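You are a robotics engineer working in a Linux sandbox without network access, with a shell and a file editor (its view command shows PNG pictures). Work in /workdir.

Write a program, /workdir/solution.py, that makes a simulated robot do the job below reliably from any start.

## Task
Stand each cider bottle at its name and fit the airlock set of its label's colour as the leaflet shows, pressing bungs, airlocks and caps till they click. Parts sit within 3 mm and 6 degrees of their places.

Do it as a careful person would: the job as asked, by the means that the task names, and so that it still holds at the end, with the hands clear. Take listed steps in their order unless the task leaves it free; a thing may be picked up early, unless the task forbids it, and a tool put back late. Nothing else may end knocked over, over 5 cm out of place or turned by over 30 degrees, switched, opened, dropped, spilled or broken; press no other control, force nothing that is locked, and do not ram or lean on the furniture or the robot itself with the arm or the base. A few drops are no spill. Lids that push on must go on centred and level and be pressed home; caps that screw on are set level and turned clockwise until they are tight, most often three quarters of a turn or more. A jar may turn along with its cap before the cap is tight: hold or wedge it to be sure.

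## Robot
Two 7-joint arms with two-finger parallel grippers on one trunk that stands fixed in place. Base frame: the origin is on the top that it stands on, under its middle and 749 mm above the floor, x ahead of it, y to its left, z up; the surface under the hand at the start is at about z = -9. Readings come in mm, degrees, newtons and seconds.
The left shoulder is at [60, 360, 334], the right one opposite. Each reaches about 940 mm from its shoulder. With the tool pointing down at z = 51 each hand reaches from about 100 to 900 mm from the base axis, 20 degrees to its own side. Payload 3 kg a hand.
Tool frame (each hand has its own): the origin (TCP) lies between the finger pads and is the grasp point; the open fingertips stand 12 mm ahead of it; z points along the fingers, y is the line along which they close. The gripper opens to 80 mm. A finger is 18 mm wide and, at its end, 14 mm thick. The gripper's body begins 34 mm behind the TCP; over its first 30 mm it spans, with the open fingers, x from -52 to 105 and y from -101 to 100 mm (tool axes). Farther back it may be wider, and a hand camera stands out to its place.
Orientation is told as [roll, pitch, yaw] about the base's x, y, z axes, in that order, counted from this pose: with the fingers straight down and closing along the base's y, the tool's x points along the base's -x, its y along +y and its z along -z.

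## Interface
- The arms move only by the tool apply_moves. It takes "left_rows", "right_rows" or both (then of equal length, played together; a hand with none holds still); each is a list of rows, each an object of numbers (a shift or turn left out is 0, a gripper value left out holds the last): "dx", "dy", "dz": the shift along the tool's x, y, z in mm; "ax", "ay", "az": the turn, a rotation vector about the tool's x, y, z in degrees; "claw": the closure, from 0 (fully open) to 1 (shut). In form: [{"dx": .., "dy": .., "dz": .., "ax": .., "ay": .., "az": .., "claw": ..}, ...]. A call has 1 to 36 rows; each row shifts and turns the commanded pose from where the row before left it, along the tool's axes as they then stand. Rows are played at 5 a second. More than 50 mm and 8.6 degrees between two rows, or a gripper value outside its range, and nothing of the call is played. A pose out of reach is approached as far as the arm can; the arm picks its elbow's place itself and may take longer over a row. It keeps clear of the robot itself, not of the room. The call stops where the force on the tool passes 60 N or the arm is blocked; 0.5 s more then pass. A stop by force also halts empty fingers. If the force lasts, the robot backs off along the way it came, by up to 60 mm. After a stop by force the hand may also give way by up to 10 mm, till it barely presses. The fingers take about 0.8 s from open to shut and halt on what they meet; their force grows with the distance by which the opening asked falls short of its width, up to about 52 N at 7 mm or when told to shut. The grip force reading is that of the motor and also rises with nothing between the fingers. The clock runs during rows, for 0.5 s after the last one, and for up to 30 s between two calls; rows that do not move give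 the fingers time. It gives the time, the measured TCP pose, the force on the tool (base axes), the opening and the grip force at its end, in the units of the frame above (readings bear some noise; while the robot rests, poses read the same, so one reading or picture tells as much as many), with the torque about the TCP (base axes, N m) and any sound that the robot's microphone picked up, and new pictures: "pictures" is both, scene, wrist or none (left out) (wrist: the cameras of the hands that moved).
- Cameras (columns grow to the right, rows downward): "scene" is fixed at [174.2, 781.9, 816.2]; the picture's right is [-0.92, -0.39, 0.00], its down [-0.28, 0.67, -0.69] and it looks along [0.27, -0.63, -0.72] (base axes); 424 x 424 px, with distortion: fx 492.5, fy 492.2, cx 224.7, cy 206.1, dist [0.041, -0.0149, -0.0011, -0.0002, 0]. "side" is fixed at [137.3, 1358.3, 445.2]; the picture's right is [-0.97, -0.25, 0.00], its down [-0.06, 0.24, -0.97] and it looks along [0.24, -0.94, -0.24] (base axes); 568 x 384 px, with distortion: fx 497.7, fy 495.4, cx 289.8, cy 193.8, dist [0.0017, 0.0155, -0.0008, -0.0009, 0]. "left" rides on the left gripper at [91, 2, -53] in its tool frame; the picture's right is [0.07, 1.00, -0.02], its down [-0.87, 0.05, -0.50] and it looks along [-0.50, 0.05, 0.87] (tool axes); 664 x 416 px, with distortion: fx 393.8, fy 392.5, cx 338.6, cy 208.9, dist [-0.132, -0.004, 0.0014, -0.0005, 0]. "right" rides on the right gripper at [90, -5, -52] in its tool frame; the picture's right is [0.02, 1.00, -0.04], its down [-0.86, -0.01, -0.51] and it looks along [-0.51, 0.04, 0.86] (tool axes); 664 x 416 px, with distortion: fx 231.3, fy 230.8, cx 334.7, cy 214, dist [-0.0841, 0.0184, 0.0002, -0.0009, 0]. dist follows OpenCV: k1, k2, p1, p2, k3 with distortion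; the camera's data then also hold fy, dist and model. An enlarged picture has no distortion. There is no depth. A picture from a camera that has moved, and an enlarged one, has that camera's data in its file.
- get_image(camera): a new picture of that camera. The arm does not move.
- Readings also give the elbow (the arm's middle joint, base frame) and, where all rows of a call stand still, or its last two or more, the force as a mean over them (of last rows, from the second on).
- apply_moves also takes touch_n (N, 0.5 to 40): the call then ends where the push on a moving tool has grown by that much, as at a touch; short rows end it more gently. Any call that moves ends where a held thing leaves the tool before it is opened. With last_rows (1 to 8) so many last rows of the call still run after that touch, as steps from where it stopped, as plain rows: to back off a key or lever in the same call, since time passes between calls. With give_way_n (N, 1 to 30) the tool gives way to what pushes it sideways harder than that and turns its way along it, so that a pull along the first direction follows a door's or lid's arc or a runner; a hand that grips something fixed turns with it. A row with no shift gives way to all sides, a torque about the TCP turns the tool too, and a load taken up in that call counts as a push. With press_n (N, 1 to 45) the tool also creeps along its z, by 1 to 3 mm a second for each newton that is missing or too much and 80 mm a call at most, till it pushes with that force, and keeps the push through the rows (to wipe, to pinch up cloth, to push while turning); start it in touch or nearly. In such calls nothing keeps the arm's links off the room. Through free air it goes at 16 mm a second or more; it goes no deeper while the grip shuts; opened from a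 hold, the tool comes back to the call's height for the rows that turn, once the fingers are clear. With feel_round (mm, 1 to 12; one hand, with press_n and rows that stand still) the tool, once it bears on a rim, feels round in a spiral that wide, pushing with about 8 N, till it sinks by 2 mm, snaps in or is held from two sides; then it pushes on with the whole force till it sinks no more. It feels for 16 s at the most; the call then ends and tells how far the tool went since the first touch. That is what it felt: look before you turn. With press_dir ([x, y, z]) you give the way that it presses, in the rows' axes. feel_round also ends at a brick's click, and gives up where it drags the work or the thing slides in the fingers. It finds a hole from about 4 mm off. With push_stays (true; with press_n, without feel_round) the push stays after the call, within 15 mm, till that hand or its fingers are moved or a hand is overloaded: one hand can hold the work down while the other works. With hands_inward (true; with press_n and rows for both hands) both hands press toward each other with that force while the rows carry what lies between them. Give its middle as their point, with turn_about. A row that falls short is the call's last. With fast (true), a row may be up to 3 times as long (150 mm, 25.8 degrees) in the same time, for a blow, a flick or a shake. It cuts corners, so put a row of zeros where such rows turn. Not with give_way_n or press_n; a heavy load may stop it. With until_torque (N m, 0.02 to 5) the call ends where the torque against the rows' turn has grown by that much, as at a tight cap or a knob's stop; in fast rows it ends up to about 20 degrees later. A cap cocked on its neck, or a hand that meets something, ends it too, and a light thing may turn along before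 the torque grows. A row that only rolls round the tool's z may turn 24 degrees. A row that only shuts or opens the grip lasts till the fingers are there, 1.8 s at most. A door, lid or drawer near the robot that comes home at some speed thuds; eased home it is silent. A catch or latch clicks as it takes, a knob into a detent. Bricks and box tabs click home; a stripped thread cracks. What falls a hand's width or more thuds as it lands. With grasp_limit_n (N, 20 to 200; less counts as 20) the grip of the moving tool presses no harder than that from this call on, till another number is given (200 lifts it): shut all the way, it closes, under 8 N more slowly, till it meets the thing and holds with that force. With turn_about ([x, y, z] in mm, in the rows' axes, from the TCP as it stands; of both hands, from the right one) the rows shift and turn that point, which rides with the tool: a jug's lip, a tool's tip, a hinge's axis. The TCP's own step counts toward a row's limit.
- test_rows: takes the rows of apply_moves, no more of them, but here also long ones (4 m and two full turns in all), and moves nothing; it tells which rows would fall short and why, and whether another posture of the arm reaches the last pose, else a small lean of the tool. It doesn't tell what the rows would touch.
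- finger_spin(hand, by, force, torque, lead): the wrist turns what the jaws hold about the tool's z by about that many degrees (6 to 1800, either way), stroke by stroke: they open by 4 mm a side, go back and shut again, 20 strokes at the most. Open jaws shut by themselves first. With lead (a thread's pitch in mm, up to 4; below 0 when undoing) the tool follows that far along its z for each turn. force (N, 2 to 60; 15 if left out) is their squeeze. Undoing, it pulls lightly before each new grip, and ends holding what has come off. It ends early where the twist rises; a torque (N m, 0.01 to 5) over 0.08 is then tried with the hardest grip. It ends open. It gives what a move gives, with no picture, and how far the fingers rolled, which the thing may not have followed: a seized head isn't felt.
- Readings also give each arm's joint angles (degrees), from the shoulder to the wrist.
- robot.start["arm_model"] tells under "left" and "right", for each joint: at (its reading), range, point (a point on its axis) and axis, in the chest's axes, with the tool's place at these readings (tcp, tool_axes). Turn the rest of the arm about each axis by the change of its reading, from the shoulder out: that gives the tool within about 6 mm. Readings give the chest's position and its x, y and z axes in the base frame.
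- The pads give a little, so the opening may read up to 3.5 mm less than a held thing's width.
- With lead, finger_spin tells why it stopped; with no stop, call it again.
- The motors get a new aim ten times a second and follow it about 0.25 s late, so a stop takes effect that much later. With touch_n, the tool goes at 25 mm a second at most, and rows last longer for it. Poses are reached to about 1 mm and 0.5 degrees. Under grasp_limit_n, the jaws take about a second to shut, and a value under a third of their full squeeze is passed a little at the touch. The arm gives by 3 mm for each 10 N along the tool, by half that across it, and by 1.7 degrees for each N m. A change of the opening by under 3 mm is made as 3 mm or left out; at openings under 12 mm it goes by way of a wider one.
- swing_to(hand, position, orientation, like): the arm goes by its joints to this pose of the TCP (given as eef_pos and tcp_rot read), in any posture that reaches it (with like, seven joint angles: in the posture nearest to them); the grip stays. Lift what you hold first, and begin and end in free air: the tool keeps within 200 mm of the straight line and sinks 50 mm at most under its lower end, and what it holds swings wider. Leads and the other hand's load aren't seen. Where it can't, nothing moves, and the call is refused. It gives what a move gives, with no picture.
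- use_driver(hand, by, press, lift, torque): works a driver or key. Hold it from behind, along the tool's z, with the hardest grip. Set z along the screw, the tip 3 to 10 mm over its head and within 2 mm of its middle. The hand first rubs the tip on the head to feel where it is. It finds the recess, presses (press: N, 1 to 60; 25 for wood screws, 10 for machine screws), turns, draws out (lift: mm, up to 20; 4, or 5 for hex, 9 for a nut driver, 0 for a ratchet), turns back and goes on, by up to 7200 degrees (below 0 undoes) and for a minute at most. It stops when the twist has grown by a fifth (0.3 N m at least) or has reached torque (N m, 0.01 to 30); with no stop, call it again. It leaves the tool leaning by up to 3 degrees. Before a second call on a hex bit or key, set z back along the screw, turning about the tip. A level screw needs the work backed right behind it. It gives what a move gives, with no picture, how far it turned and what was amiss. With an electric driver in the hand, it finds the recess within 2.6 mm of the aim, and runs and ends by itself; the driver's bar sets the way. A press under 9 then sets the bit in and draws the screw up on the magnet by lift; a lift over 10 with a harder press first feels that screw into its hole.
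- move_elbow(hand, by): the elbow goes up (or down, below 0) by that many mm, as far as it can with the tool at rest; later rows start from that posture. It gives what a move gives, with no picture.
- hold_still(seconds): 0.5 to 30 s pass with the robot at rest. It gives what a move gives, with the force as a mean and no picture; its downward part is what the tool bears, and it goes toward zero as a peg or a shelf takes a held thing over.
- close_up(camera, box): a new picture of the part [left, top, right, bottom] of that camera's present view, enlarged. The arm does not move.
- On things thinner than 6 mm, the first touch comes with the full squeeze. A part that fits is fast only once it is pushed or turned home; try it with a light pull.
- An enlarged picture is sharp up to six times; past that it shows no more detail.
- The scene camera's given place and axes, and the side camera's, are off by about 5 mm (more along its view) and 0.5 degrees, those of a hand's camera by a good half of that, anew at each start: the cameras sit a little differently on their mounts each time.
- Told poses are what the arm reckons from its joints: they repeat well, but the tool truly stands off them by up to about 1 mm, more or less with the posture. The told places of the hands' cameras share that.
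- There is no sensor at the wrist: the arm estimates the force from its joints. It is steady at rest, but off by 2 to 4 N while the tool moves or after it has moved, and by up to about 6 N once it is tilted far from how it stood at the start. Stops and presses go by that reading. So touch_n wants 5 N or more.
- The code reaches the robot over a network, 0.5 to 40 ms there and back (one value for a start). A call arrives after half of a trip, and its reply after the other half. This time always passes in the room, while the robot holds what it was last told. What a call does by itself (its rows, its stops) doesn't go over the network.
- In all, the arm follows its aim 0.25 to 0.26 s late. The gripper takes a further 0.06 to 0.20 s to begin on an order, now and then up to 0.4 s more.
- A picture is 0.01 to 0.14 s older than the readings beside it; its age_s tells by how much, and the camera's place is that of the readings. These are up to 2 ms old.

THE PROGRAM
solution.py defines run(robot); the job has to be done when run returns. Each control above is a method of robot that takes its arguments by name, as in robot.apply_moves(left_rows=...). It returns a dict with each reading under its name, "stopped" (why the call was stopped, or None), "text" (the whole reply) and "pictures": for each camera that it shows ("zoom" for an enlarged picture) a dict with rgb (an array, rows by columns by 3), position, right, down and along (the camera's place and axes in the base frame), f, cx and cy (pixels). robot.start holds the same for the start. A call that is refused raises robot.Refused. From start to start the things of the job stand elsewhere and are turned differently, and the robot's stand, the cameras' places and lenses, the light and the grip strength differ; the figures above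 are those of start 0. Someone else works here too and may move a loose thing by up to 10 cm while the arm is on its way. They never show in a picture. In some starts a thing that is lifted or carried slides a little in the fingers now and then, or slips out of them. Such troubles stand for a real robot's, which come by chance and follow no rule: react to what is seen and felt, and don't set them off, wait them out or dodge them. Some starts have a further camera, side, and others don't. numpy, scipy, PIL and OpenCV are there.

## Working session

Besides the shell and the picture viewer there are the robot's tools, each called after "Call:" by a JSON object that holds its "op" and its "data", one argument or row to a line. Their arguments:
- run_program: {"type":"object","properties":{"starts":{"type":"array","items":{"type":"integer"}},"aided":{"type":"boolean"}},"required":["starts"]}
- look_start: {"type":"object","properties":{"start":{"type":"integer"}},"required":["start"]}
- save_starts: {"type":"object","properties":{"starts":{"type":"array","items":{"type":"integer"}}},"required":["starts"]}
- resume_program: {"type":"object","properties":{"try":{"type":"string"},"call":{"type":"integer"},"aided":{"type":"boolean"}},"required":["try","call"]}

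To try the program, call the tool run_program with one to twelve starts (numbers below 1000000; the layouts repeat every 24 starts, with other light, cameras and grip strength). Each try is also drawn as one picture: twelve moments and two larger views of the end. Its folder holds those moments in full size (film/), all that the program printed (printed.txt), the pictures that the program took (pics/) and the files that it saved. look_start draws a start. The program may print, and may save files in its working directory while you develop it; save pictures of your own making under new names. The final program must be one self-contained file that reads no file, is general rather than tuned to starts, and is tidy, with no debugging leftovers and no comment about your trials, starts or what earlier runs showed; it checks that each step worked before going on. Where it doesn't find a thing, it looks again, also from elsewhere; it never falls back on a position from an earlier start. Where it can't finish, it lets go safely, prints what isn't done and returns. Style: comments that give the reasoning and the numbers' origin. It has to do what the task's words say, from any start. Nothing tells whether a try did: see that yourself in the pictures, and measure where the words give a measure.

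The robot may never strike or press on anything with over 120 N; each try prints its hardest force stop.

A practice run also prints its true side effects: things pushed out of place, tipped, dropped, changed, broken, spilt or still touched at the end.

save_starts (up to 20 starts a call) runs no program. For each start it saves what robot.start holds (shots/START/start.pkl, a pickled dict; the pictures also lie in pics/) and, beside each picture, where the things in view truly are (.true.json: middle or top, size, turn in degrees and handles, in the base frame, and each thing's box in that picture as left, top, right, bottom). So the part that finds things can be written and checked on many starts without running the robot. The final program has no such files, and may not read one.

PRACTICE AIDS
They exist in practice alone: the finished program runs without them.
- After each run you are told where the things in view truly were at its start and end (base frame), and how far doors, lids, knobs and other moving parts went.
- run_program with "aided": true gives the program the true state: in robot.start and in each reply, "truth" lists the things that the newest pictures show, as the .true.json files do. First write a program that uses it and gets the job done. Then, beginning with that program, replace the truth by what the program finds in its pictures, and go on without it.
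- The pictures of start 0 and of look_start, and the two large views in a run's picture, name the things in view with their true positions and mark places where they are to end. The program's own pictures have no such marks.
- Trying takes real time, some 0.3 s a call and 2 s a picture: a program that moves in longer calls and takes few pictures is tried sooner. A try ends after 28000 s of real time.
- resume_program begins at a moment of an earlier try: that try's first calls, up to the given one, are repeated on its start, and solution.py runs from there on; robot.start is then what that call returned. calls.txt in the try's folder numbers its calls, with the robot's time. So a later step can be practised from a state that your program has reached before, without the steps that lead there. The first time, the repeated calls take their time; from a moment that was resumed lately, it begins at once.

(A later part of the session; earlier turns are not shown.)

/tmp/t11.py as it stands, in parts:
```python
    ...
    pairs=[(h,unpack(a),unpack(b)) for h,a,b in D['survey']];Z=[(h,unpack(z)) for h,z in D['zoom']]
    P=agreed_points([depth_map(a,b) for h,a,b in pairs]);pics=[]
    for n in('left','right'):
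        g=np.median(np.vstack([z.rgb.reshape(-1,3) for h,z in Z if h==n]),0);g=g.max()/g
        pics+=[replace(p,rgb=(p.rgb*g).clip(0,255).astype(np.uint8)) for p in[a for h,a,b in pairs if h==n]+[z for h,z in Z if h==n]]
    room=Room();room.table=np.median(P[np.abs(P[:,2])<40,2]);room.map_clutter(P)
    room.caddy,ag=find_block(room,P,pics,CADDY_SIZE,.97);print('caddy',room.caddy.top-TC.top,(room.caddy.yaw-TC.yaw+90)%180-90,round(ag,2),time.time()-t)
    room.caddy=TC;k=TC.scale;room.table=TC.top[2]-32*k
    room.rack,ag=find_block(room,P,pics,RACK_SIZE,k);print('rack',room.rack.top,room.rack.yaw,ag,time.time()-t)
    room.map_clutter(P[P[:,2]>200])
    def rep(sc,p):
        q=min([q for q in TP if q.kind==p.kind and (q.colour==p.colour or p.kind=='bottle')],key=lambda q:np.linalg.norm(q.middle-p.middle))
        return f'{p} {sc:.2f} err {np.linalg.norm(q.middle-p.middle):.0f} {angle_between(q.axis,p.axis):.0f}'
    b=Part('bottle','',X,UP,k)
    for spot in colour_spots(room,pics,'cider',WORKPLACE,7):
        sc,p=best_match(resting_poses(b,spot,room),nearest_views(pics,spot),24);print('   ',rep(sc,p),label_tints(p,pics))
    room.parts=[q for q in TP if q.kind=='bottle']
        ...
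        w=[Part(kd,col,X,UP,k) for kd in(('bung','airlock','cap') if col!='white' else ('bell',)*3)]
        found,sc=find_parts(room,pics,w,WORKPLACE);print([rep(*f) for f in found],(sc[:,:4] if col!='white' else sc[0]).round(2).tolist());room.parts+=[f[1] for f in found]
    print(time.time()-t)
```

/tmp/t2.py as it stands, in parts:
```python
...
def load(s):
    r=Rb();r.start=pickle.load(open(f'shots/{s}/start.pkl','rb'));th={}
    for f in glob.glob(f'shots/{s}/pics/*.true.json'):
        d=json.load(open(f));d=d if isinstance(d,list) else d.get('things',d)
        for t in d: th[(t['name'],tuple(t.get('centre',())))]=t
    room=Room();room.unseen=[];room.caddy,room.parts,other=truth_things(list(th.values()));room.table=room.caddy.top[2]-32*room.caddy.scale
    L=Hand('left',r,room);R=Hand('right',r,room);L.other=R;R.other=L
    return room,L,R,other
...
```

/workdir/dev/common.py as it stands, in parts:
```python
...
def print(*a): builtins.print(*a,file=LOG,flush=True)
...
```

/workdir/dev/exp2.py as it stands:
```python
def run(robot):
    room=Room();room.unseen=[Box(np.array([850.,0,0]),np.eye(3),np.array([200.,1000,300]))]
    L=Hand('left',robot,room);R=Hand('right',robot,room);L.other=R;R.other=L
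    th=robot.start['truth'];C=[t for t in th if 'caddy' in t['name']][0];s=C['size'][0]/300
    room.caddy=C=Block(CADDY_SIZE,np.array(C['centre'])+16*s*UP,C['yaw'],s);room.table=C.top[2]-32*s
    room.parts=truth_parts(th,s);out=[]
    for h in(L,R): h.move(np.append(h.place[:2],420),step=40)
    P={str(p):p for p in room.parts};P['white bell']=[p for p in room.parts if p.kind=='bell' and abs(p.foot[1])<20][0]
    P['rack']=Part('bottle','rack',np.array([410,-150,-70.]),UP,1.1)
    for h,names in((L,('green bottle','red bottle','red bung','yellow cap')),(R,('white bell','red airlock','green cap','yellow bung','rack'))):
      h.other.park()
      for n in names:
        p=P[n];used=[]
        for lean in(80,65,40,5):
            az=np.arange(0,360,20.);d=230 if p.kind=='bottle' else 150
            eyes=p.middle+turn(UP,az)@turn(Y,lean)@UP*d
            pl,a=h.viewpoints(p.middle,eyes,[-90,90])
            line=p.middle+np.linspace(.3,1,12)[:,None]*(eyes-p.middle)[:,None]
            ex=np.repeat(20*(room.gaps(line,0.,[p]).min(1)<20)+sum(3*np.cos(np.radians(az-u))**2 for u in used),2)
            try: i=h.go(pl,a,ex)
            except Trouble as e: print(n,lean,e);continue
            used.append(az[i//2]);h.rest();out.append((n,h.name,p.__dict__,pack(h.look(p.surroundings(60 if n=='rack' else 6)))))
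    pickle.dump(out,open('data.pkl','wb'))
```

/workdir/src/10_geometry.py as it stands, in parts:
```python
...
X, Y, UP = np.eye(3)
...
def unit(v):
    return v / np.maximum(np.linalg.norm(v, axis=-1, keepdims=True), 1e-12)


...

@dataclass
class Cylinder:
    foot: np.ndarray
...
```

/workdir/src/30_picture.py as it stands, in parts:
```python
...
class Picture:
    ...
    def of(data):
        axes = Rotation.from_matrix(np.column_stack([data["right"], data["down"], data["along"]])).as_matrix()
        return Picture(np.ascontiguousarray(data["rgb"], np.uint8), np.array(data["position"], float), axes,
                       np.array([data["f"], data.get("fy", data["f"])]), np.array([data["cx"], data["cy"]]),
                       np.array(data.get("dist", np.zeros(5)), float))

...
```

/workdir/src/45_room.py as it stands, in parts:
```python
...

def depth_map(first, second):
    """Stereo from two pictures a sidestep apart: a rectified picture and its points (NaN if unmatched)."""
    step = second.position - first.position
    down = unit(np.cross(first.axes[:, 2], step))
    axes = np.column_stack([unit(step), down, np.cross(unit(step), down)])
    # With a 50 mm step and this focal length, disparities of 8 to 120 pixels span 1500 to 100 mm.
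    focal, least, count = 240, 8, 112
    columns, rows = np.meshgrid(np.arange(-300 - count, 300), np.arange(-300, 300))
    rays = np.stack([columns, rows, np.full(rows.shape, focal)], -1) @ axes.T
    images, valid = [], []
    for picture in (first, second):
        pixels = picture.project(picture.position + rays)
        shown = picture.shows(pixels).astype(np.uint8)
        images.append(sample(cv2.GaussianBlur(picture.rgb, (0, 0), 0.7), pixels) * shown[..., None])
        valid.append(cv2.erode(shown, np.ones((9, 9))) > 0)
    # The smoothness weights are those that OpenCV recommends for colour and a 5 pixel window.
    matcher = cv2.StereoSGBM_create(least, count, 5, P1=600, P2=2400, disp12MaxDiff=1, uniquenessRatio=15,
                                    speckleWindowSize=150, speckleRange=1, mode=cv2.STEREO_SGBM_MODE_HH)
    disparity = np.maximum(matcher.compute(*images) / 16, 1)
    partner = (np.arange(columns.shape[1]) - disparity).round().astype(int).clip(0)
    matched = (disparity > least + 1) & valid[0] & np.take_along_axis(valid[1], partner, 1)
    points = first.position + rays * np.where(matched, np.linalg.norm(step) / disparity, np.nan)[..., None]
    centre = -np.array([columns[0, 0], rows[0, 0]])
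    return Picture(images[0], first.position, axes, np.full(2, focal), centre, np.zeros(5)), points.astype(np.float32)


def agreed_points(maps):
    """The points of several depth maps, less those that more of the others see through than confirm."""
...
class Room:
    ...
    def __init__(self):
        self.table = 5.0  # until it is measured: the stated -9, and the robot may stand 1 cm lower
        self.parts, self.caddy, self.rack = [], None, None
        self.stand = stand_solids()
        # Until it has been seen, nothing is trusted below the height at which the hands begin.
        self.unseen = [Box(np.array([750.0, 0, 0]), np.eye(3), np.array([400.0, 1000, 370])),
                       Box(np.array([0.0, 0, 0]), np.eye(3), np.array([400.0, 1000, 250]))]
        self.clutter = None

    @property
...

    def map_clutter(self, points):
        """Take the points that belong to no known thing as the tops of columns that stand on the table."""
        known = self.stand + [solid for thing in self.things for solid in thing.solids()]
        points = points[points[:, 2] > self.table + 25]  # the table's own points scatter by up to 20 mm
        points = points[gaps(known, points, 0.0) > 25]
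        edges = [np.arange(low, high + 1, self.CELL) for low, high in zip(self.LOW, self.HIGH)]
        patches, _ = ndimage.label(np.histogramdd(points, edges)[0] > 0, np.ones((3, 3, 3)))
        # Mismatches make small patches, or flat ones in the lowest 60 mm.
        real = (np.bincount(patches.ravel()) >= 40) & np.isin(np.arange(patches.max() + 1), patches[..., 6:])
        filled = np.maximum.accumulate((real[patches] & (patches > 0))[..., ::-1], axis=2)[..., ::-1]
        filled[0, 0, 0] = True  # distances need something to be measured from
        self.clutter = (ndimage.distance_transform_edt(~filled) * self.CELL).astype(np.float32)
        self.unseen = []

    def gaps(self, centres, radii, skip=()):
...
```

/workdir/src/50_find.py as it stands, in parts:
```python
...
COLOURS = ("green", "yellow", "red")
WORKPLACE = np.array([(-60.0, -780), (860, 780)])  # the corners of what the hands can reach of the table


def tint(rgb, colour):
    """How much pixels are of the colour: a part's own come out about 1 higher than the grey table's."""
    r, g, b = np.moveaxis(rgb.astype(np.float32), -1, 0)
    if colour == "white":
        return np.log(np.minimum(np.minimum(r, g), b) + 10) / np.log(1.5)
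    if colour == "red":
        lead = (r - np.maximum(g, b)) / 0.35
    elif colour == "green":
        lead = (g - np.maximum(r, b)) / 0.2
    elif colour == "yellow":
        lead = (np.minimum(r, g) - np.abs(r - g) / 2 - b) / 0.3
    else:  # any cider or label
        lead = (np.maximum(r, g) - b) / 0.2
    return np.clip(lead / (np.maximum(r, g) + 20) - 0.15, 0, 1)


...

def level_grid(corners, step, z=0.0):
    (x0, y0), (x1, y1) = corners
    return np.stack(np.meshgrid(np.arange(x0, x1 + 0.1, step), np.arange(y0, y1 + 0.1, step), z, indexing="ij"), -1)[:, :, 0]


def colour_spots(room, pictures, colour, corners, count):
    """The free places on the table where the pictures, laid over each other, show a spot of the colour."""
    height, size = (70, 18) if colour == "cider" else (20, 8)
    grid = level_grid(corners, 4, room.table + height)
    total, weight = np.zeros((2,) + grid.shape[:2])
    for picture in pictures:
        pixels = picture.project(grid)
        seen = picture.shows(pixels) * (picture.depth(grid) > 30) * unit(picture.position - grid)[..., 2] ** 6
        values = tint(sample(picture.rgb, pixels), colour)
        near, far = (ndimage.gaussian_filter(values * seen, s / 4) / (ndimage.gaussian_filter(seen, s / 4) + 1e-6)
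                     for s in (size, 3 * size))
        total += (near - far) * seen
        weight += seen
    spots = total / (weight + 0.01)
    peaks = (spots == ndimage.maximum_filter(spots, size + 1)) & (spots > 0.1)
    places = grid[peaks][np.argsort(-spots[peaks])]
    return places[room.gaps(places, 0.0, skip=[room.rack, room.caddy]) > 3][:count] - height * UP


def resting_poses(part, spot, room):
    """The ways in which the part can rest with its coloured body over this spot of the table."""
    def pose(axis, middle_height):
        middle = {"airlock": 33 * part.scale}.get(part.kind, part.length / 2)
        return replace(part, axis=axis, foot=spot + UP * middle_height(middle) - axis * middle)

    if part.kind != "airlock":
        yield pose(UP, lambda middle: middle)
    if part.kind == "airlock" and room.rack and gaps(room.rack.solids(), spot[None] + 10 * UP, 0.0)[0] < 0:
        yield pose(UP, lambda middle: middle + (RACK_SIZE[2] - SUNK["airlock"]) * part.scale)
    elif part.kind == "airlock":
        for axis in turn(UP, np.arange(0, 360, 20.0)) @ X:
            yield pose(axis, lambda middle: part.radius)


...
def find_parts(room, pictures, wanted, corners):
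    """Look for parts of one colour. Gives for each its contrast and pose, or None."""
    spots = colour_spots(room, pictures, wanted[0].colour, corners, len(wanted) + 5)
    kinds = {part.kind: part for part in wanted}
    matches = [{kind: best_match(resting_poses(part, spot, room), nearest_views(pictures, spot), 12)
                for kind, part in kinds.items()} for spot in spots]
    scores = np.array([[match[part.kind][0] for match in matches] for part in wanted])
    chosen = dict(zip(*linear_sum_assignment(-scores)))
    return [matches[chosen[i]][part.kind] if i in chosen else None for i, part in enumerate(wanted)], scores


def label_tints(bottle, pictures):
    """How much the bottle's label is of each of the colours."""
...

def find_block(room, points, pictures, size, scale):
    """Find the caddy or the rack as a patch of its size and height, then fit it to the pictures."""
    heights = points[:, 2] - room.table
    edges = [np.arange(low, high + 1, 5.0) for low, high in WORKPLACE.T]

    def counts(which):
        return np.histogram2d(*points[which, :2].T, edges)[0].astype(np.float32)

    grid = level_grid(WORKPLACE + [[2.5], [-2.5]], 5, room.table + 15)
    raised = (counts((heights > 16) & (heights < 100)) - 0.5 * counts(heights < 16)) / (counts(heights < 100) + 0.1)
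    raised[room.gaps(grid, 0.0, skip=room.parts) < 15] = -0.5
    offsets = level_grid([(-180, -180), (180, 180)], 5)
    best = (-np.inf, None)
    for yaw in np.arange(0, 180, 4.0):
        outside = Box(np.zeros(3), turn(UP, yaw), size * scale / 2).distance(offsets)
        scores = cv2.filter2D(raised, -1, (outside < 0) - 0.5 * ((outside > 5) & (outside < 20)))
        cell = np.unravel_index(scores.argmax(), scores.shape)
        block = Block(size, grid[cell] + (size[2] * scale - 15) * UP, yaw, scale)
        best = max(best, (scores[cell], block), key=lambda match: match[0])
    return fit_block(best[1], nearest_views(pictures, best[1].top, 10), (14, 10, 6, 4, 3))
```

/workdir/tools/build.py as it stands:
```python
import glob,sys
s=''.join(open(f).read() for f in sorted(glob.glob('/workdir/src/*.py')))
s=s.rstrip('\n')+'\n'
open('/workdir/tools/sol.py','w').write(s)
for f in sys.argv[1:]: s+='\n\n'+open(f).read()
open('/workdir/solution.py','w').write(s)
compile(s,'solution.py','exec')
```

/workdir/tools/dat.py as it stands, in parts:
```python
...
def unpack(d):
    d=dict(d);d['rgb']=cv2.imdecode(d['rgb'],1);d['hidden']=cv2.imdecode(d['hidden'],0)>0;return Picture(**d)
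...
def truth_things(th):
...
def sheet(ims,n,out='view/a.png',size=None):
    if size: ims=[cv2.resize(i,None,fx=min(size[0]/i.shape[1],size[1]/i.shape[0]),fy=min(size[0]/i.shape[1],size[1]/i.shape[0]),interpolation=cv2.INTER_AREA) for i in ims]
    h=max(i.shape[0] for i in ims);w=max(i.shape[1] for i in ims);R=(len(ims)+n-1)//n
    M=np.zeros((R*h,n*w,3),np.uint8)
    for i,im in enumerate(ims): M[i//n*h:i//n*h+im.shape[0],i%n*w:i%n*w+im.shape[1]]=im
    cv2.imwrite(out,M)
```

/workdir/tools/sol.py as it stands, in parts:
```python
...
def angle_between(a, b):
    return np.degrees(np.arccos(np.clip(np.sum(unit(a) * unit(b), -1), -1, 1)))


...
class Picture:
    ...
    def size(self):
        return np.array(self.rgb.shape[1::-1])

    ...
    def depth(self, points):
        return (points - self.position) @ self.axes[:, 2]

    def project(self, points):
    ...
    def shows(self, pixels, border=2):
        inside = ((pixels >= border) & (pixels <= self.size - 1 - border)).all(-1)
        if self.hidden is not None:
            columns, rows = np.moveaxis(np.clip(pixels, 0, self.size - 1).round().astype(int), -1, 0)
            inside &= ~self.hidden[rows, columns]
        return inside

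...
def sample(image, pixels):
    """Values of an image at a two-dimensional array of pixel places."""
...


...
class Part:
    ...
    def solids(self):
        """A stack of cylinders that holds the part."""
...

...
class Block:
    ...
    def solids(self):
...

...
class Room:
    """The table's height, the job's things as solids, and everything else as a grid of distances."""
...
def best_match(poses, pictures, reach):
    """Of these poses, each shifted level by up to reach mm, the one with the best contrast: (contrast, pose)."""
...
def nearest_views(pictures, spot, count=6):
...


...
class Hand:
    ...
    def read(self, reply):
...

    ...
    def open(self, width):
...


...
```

View /workdir/view/a.png

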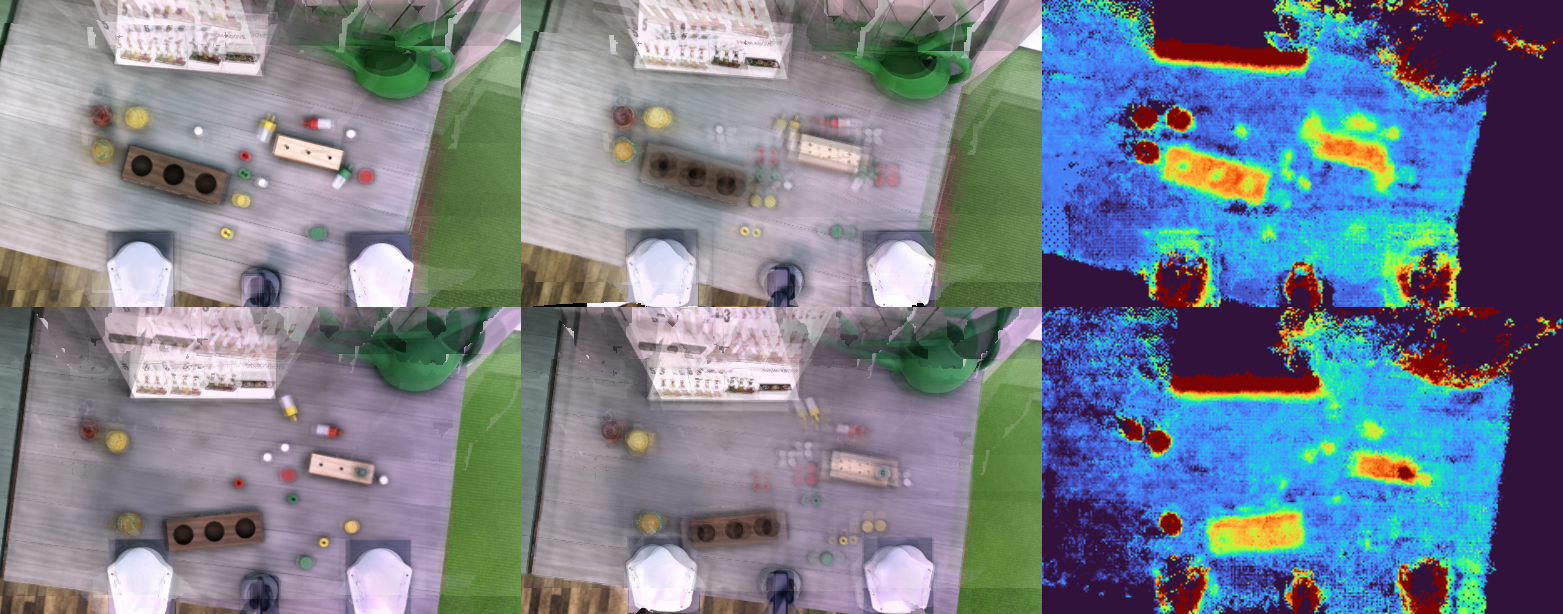

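```bash
cd /workdir && python3 - <<'EOF'
p='/workdir/src/50_find.py';s=open(p).read()
old=s[s.index("def level_grid"):s.index("def resting_poses")]
new='''def colour_spots(room, pictures, colour, corners, count):
    """The places on the table where the pictures, laid over each other, show a spot of the colour."""
    height, width = (70, 90) if colour == "cider" else (22, 50)
    grid = level_grid(corners, 4, room.table + height)
    total, weight = np.zeros((2,) + grid.shape[:2])
    for picture in pictures:
        pixels = picture.project(grid)
        seen = picture.shows(pixels) * (picture.depth(grid) > 30) * unit(picture.position - grid)[..., 2] ** 6
        # The top hat drops what is wider than a part: grass, the watering can, the leaflet.
        total += ndimage.white_tophat(tint(sample(picture.rgb, pixels), colour), width // 4) * seen
        weight += seen
    spots = ndimage.gaussian_filter(total / (weight + 0.01), width / 28)
    peaks = (spots == ndimage.maximum_filter(spots, width // 4)) & (spots > 0.12) & room.on_table(grid)
    places = grid[peaks][np.argsort(-spots[peaks])]
    taken = room.stand + [solid for part in room.parts for solid in part.solids()]
    return places[gaps(taken, places, 0.0) > 3][:count] - height * UP


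'''
s=s.replace(old,new)
s=s.replace('''WORKPLACE = np.array([(-60.0, -780), (860, 780)])  # the corners of what the hands can reach of the table
''','')
old=s[s.index("def find_block"):s.index("    offsets = level_grid([(-180")]
new='''def find_block(room, pictures, size, scale):
    """Find the caddy or the rack as a patch of its size and height, then fit it to the pictures."""
    grid = level_grid(WORKPLACE, 5, room.table + 15)
    raised = np.nan_to_num(1.5 - np.abs(room.relief - size[2]) / 10, nan=-0.5).clip(-0.5, 1)
    raised[gaps(room.stand + (room.caddy.solids() if room.caddy else []), grid, 0.0) < 5] = -0.5
'''
s=s.replace(old,new)
s=s.replace("len(wanted) + 5)","len(wanted) + 7)")
open(p,'w').write(s)

p='/workdir/src/10_geometry.py';s=open(p).read()
s=s.replace('''@dataclass
class Cylinder''','''def level_grid(corners, step, z=0.0):
    xs, ys = (np.arange(low, high + step / 2, step) for low, high in np.transpose(corners))
    return np.stack(np.meshgrid(xs, ys, z, indexing="ij"), -1)[:, :, 0]


@dataclass
class Cylinder''');open(p,'w').write(s)

p='/workdir/src/45_room.py';s=open(p).read()
s=s.replace('''def depth_map(''','''WORKPLACE = np.array([(-60.0, -780), (860, 780)])  # the corners of what the hands can reach of the table


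def depth_map(''')
s=s.replace("        self.clutter = None\n","        self.relief = self.tabletop = self.clutter = None\n")
s=s.replace('''    def map_clutter(''','''    def map_table(self, points):
        """The table's height, the mean height of the low things on it, and how far it extends."""
        self.table = np.median(points[np.abs(points[:, 2]) < 40, 2])
        points = points[points[:, 2] < 100]
        edges = [np.arange(low - 2.5, high + 5, 5) for low, high in WORKPLACE.T]
        counts = np.histogram2d(*points[:, :2].T, edges)[0]
        sums = np.histogram2d(*points[:, :2].T, edges, weights=points[:, 2] - self.table)[0]
        self.relief = sums / np.where(counts, counts, np.nan)
        bare = ndimage.uniform_filter(1.0 * (np.abs(self.relief) < 15), 7) > 0.4
        self.tabletop = ndimage.grey_closing(bare, 25)  # closes over things up to 125 mm wide

    def on_table(self, places):
        cells = np.moveaxis((places[..., :2] - WORKPLACE[0]) / 5, -1, 0)
        return ndimage.map_coordinates(self.tabletop, cells, order=0)

    def map_clutter(''')
open(p,'w').write(s)
p='/tmp/t11.py';s=open(p).read()
s=s.replace("P=agreed_points([depth_map(a,b) for h,a,b in pairs]);pics=[]","maps=[depth_map(a,b) for h,a,b in pairs];P=agreed_points(maps);pics=[]")
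s=s.replace("g=np.median(np.vstack([z.rgb.reshape(-1,3) for h,z in Z if h==n]),0)","g=np.median(np.vstack([m.rgb[np.abs(c[...,2])<20] for (h,_,_),(m,c) in zip(pairs,maps) if h==n]),0)")
s=s.replace("room.table=np.median(P[np.abs(P[:,2])<40,2]);room.map_clutter(P)","room.map_table(P)").replace("find_block(room,P,","find_block(room,").replace("    room.map_clutter(P[P[:,2]>200])\n","")
s=s.replace("print('   ',rep(sc,p),label_tints(p,pics))","print('   ',rep(sc,p),label_tints(p,pics)) if sc>.25 else 0")
open(p,'w').write(s)
EOF
python3 tools/build.py; python3 /tmp/t11.py 0 3 5 6 | cut -c1-200
```

```text
caddy [-0.02  4.72  1.1 ] 0.4973949815669698 0.55 4.648989200592041
rack [ 402.83 -145.5    21.79] 74.91414570043888 0.4927536231884058 4.877496957778931
     bottle 0.79 err 3 0 [0.   0.98 0.26]
     bottle 0.64 err 4 0 [0.72 0.07 0.01]
     bottle 0.72 err 4 0 [0.   0.09 0.75]
     bottle 0.29 err 618 0 [0.   0.37 0.26]
['green bung 0.66 err 4 0', 'green airlock 0.53 err 6 3', 'green cap 0.68 err 6 0'] [[0.25, 0.23, 0.66, 0.11], [0.53, 0.29, 0.33, 0.18], [0.29, 0.68, 0.29, 0.09]]
['yellow bung 0.44 err 6 0', 'yellow airlock 0.36 err 5 5', 'yellow cap 0.67 err 4 0'] [[0.23, 0.25, 0.44, 0.09], [0.27, 0.36, 0.31, 0.09], [0.67, 0.32, 0.31, 0.06]]
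['red bung 0.61 err 4 0', 'red airlock 0.55 err 6 1', 'red cap 0.74 err 6 0'] [[0.2, 0.3, 0.61, 0.14], [0.28, 0.55, 0.33, 0.13], [0.74, 0.37, 0.31, 0.13]]
['white bell 0.32 err 218 0', 'white bell 0.29 err 103 0', 'white bell 0.29 err 197 0'] [0.22, 0.27, 0.19, 0.13, 0.25, 0.15, 0.29, 0.29, 0.15, 0.32]
15.257827758789062
caddy [ 0.09  1.57 -0.85] 0.22252933123644425 0.49 4.95655083656311
rack [ 406.   -264.15   24.89] 110.25835219614251 0.8186619718309859 5.1811206340789795
     bottle 0.86 err 1 0 [0.7  0.05 0.01]
     bottle 0.74 err 2 0 [0.   0.94 0.34]
     bottle 0.29 err 545 0 [0.   0.   0.34]
['green bung 0.72 err 1 0', 'green airlock 0.70 err 2 1', 'green cap 0.83 err 3 0'] [[0.29, 0.72, 0.43, 0.09], [0.34, 0.35, 0.7, 0.13], [0.83, 0.28, 0.39, 0.11]]
['yellow bung 0.57 err 2 0', 'yellow airlock 0.43 err 1 0', 'yellow cap 0.77 err 2 0'] [[0.21, 0.29, 0.57], [0.3, 0.43, 0.27], [0.77, 0.27, 0.18]]
['red bung 0.75 err 2 0', 'red airlock 0.71 err 2 1', 'red cap 0.92 err 3 0'] [[0.29, 0.36, 0.75, 0.12], [0.35, 0.71, 0.38, 0.13], [0.92, 0.31, 0.29, 0.12]]
['white bell 0.28 err 167 0', 'white bell 0.44 err 328 0', 'white bell 0.56 err 208 0'] [0.21, 0.2, 0.19, 0.21, 0.44, 0.28, 0.56, 0.16, 0.13, 0.13]
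14.050283432006836
caddy [-0.77  2.01 -2.12] 0.008975438886182019 0.89 4.3988354206085205
rack [ 568.98 -157.38   21.39] 110.8599628111201 0.8863636363636364 4.620279550552368
     bottle 0.81 err 3 0 [0.81 0.04 0.  ]
     bottle 0.78 err 3 0 [0.   0.99 0.19]
     bottle 0.84 err 4 0 [0.   0.   0.96]
['green bung 0.80 err 1 0', 'green airlock 0.65 err 2 178', 'green cap 0.82 err 2 0'] [[0.26, 0.8, 0.39, 0.13], [0.33, 0.38, 0.65, 0.11], [0.82, 0.31, 0.38, 0.1]]
['yellow bung 0.67 err 2 0', 'yellow airlock 0.19 err 5 0', 'yellow cap 0.82 err 2 0'] [[0.28, 0.67, 0.22, 0.1], [0.3, 0.41, 0.19, 0.07], [0.82, 0.37, 0.15, 0.07]]
['red bung 0.82 err 3 0', 'red airlock 0.82 err 2 180', 'red cap 0.84 err 2 0'] [[0.38, 0.33, 0.82, 0.08], [0.82, 0.32, 0.38, 0.1], [0.43, 0.84, 0.27, 0.09]]
['white bell 0.45 err 147 0', 'white bell 0.39 err 174 0', 'white bell 0.40 err 476 0'] [0.24, 0.28, 0.38, 0.18, 0.24, 0.39, 0.25, 0.45, 0.32, 0.4]
14.355924129486084
caddy [ 2.81  5.72 -2.16] -0.6045076077371618 0.44 4.568762540817261
rack [ 372.26 -253.54   28.87] 79.31780170946011 0.58603066439523 4.804626226425171
     bottle 0.76 err 3 0 [0.78 0.11 0.02]
     bottle 0.61 err 2 0 [0.   0.99 0.24]
['green bung 0.59 err 3 0', 'green airlock 0.38 err 0 0', 'green cap 0.72 err 4 0'] [[0.27, 0.59, 0.08, 0.03], [0.32, 0.34, 0.09, 0.05], [0.72, 0.29, 0.05, 0.03]]
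['yellow bung 0.58 err 1 0', 'yellow airlock 0.55 err 3 178', 'yellow cap 0.60 err 1 0'] [[0.4, 0.3, 0.58, 0.12], [0.55, 0.29, 0.43, 0.1], [0.48, 0.6, 0.29, 0.09]]
['red bung 0.70 err 2 0', 'red airlock 0.63 err 1 180', 'red cap 0.75 err 1 0'] [[0.28, 0.37, 0.7, 0.11], [0.27, 0.63, 0.34, 0.12], [0.75, 0.42, 0.3, 0.09]]
['white bell 0.46 err 227 0', 'white bell 0.46 err 480 0', 'white bell 0.43 err 165 0'] [0.18, 0.46, 0.21, 0.15, 0.26, 0.46, 0.18, 0.43, 0.36, 0.1]
15.569984912872314
```

```bash
cd /workdir && cat > /tmp/prep.py <<'EOF'
import sys;sys.path.insert(0,'tools')
from dat import *
import os
def prep(s):
    f=f'/tmp/prep{s}.pkl'
    if os.path.exists(f): return pickle.load(open(f,'rb'))
    D=pickle.load(open(f'data/v{s}.pkl','rb'));TC,TP,_=truth_things(list(D['truth'].values()))
    pairs=[(h,unpack(a),unpack(b)) for h,a,b in D['survey']];Z=[(h,unpack(z)) for h,z in D['zoom']]
    maps=[depth_map(a,b) for h,a,b in pairs];P=agreed_points(maps);pics=[]
    for n in('left','right'):
        g=np.median(np.vstack([m.rgb[np.abs(c[...,2])<20] for (h,_,_),(m,c) in zip(pairs,maps) if h==n]),0);g=g.max()/g
        pics+=[replace(p,rgb=(p.rgb*g).clip(0,255).astype(np.uint8)) for p in[a for h,a,b in pairs if h==n]+[z for h,z in Z if h==n]]
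    pickle.dump((TC,TP,P,pics),open(f,'wb'));return TC,TP,P,pics
if __name__=='__main__':
  ims=[]
  for s,names in((6,('red bottle','white bell','green airlock')),(3,('red bottle',)),(5,('yellow airlock',)),(0,('white bell',))):
    TC,TP,P,pics=prep(s)
    for n in names:
        p=[q for q in TP if str(q)==n][0];V=nearest_views(pics,p.middle,8)
        for v in V:
            u=v.project(p.middle);r=(p.length*.5+25)*v.focal[0]/v.depth(p.middle);g=np.stack(np.meshgrid(*[np.linspace(-r,r,150)]*2),-1)+u
            im=sample(v.rgb,g)[:,:,::-1].copy();cv2.putText(im,f'{best_match([p],[v],6)[0]:.2f}',(2,14),0,.5,(255,0,255),2);ims.append(im)
        ims+=[ims[-1]*0]*(8-len(V))
  sheet(ims,8)
EOF
python3 /tmp/prep.py
```

```text
(no output)
```

View /workdir/view/a.png

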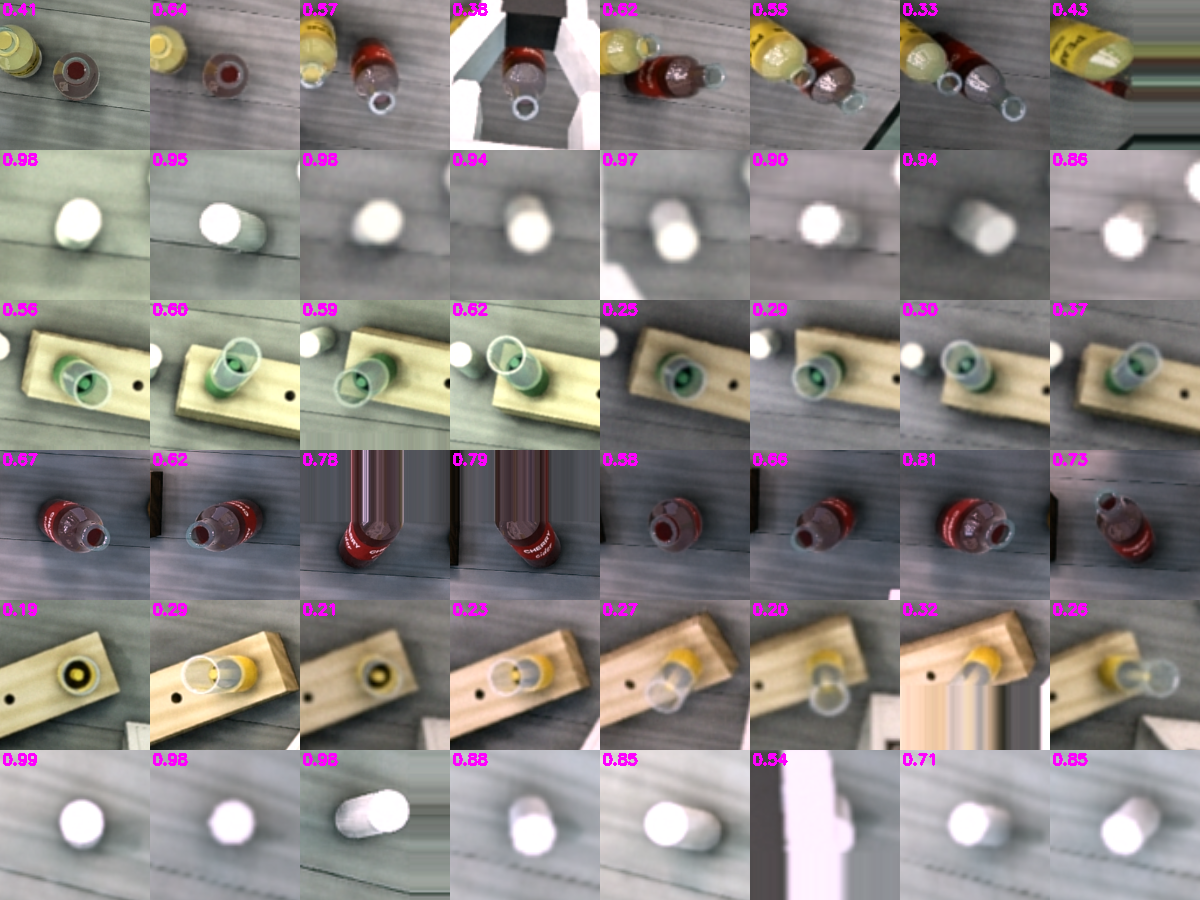

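```bash
cd /workdir && python3 - <<'EOF'
p='/workdir/src/30_picture.py';s=open(p).read()
s=s.replace("np.ascontiguousarray(data[\"rgb\"], np.uint8)","without_cast(data[\"rgb\"])")
s=s.replace('''@dataclass
class Picture''','''def without_cast(rgb):
    """The picture with its commonest nearly grey colour, as a rule the table's, made truly grey."""
    pixels = rgb[::4, ::4].reshape(-1, 3)
    pixels = np.log(pixels[(pixels.min(1) > 40) & (pixels.max(1) < 250)].astype(float))
    chroma, cast = pixels - pixels.mean(1, keepdims=True), np.zeros(3)
    for window in (0.1, 0.08, 0.06, 0.04, 0.04):  # casts reach 0.15; the light wood lies 0.3 from grey
        weights = np.exp(-np.sum((chroma - cast) ** 2, 1) / (2 * window ** 2))
        cast = cast + weights @ (chroma - cast) / (weights.sum() + 20)
    return (rgb * np.exp(cast.max() - cast)).round().clip(0, 255).astype(np.uint8)


@dataclass
class Picture''')
open(p,'w').write(s)
p='/workdir/src/50_find.py';s=open(p).read()
s=s.replace("- 0.15, 0, 1)","- 0.15, 0, 2 if colour == \"yellow\" else 1)  # the rack is half yellow")
s=s.replace("len(wanted) + 7)","40 if wanted[0].kind == \"bell\" else 8)")
open(p,'w').write(s)
p='/tmp/prep.py';s=open(p).read()
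s=s.replace("rgb=(p.rgb*g).clip(0,255).astype(np.uint8)","rgb=without_cast(p.rgb)");open(p,'w').write(s)
p='/tmp/t11.py';s=open(p).read()
a=s.index("    D=pickle.load");b=s.index("    room=Room()")
s=s[:a]+"    TC,TP,P,pics=prep(s);t=time.time()\n"+s[b:]
s=s.replace("from dat import *","from dat import *\nsys.path.insert(0,'/tmp');from prep import prep").replace("WORKPLACE,7","WORKPLACE,20").replace("else sc[0])","else np.sort(sc[0])[-6:])").replace("{angle_between(q.axis,p.axis):.0f}","{min(angle_between(q.axis,p.axis),angle_between(-q.axis,p.axis)):.0f}")
s=s.replace("(sc[:,:4] if col!='white' else np.sort(sc[0])[-6:]).round(2).tolist()","(np.sort(sc.max(0))[-4:-3]).round(2).tolist(),np.argsort(-sc.max(0))[:3]")
open(p,'w').write(s)
EOF
rm /tmp/prep*.pkl; python3 tools/build.py; python3 /tmp/t11.py 0 3 5 6 | cut -c1-200 | grep -v "^caddy\|^rack"
```

```text
     bottle 0.73 err 4 0 [0.74 0.06 0.  ]
     bottle 0.81 err 3 0 [0.   1.33 0.19]
     bottle 0.71 err 4 0 [0.   0.1  0.73]
     bottle 0.29 err 618 0 [0.   0.41 0.24]
['green bung 0.63 err 4 0', 'green airlock 0.53 err 6 3', 'green cap 0.68 err 6 0'] [0.18] [0 2 1]
['yellow bung 0.54 err 6 0', 'yellow airlock 0.41 err 4 2', 'yellow cap 0.71 err 4 0'] [0.12] [2 0 1]
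['red bung 0.63 err 4 0', 'red airlock 0.56 err 6 1', 'red cap 0.75 err 6 0'] [0.14] [0 2 1]
['white bell 0.55 err 5 0', 'white bell 0.65 err 3 0', 'white bell 0.72 err 4 0'] [0.43] [23 16 15]
10.62691068649292
     bottle 0.86 err 1 0 [0.75 0.05 0.01]
     bottle 0.71 err 1 0 [0.   1.32 0.18]
     bottle 0.28 err 546 0 [0.   0.04 0.13]
     bottle 0.61 err 1 0 [0.  0.  0.9]
     bottle 0.27 err 592 0 [0.   0.   0.41]
     bottle 0.25 err 681 0 [0.   0.44 0.04]
['green bung 0.71 err 1 0', 'green airlock 0.69 err 2 1', 'green cap 0.82 err 3 0'] [0.15] [0 1 2]
['yellow bung 0.63 err 2 0', 'yellow airlock 0.54 err 1 0', 'yellow cap 0.87 err 2 0'] [] [0 1 2]
['red bung 0.79 err 2 0', 'red airlock 0.71 err 2 1', 'red cap 0.96 err 3 0'] [0.09] [0 2 1]
['white bell 0.74 err 2 0', 'white bell 0.74 err 1 0', 'white bell 0.66 err 1 0'] [0.55] [24 19 28]
9.191622257232666
     bottle 0.86 err 3 0 [0.84 0.03 0.  ]
     bottle 0.80 err 3 0 [0.   1.49 0.12]
     bottle 0.77 err 4 0 [0.   0.   0.95]
['green bung 0.84 err 1 0', 'green airlock 0.67 err 2 2', 'green cap 0.87 err 2 0'] [0.13] [0 1 2]
['yellow bung 0.81 err 2 0', 'yellow airlock 0.21 err 5 0', 'yellow cap 0.79 err 2 0'] [0.09] [0 1 2]
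['red bung 0.86 err 2 0', 'red airlock 0.81 err 2 0', 'red cap 0.85 err 2 0'] [0.11] [2 0 1]
['white bell 0.94 err 2 0', 'white bell 0.96 err 2 0', 'white bell 0.96 err 2 0'] [0.49] [26 17 16]
9.996365547180176
     bottle 0.76 err 3 0 [0.8  0.11 0.02]
     bottle 0.69 err 2 0 [0.   1.42 0.2 ]
['green bung 0.65 err 2 0', 'green airlock 0.28 err 1 0', 'green cap 0.76 err 3 0'] [0.11] [0 1 6]
['yellow bung 0.76 err 1 0', 'yellow airlock 0.68 err 2 2', 'yellow cap 0.64 err 2 0'] [0.1] [1 0 2]
['red bung 0.69 err 2 0', 'red airlock 0.62 err 1 0', 'red cap 0.75 err 2 0'] [0.12] [0 2 1]
['white bell 0.86 err 1 0', 'white bell 0.83 err 1 0', 'white bell 0.71 err 1 0'] [0.47] [14 13 17]
9.715596675872803
```

```bash
cd /workdir && cat > /tmp/t13.py <<'EOF'
import sys;sys.path.insert(0,'/tmp')
from prep import *
ims=[]
for s in(3,6):
    TC,TP,P,pics=prep(s);room=Room();room.map_table(P)
    for colour in('white','cider'):
        height, width = (70, 90) if colour == "cider" else (22, 50)
        grid = level_grid(WORKPLACE, 4, room.table + height);total, weight = np.zeros((2,) + grid.shape[:2])
        for picture in pics:
            pixels = picture.project(grid)
            seen = picture.shows(pixels) * (picture.depth(grid) > 30) * unit(picture.position - grid)[..., 2] ** 6
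            total += ndimage.white_tophat(tint(sample(picture.rgb, pixels), colour), width // 4) * seen;weight += seen
        sp=ndimage.gaussian_filter(total / (weight + 0.01), width / 28)
        im=np.dstack([np.clip(sp*200,0,255)]*3).astype(np.uint8);im[~room.on_table(grid),0]=120;ims.append(cv2.resize(im[::-1,::-1],None,fx=1.5,fy=1.5))
sheet(ims,2)
EOF
python3 /tmp/t13.py
```

```text
(no output)
```

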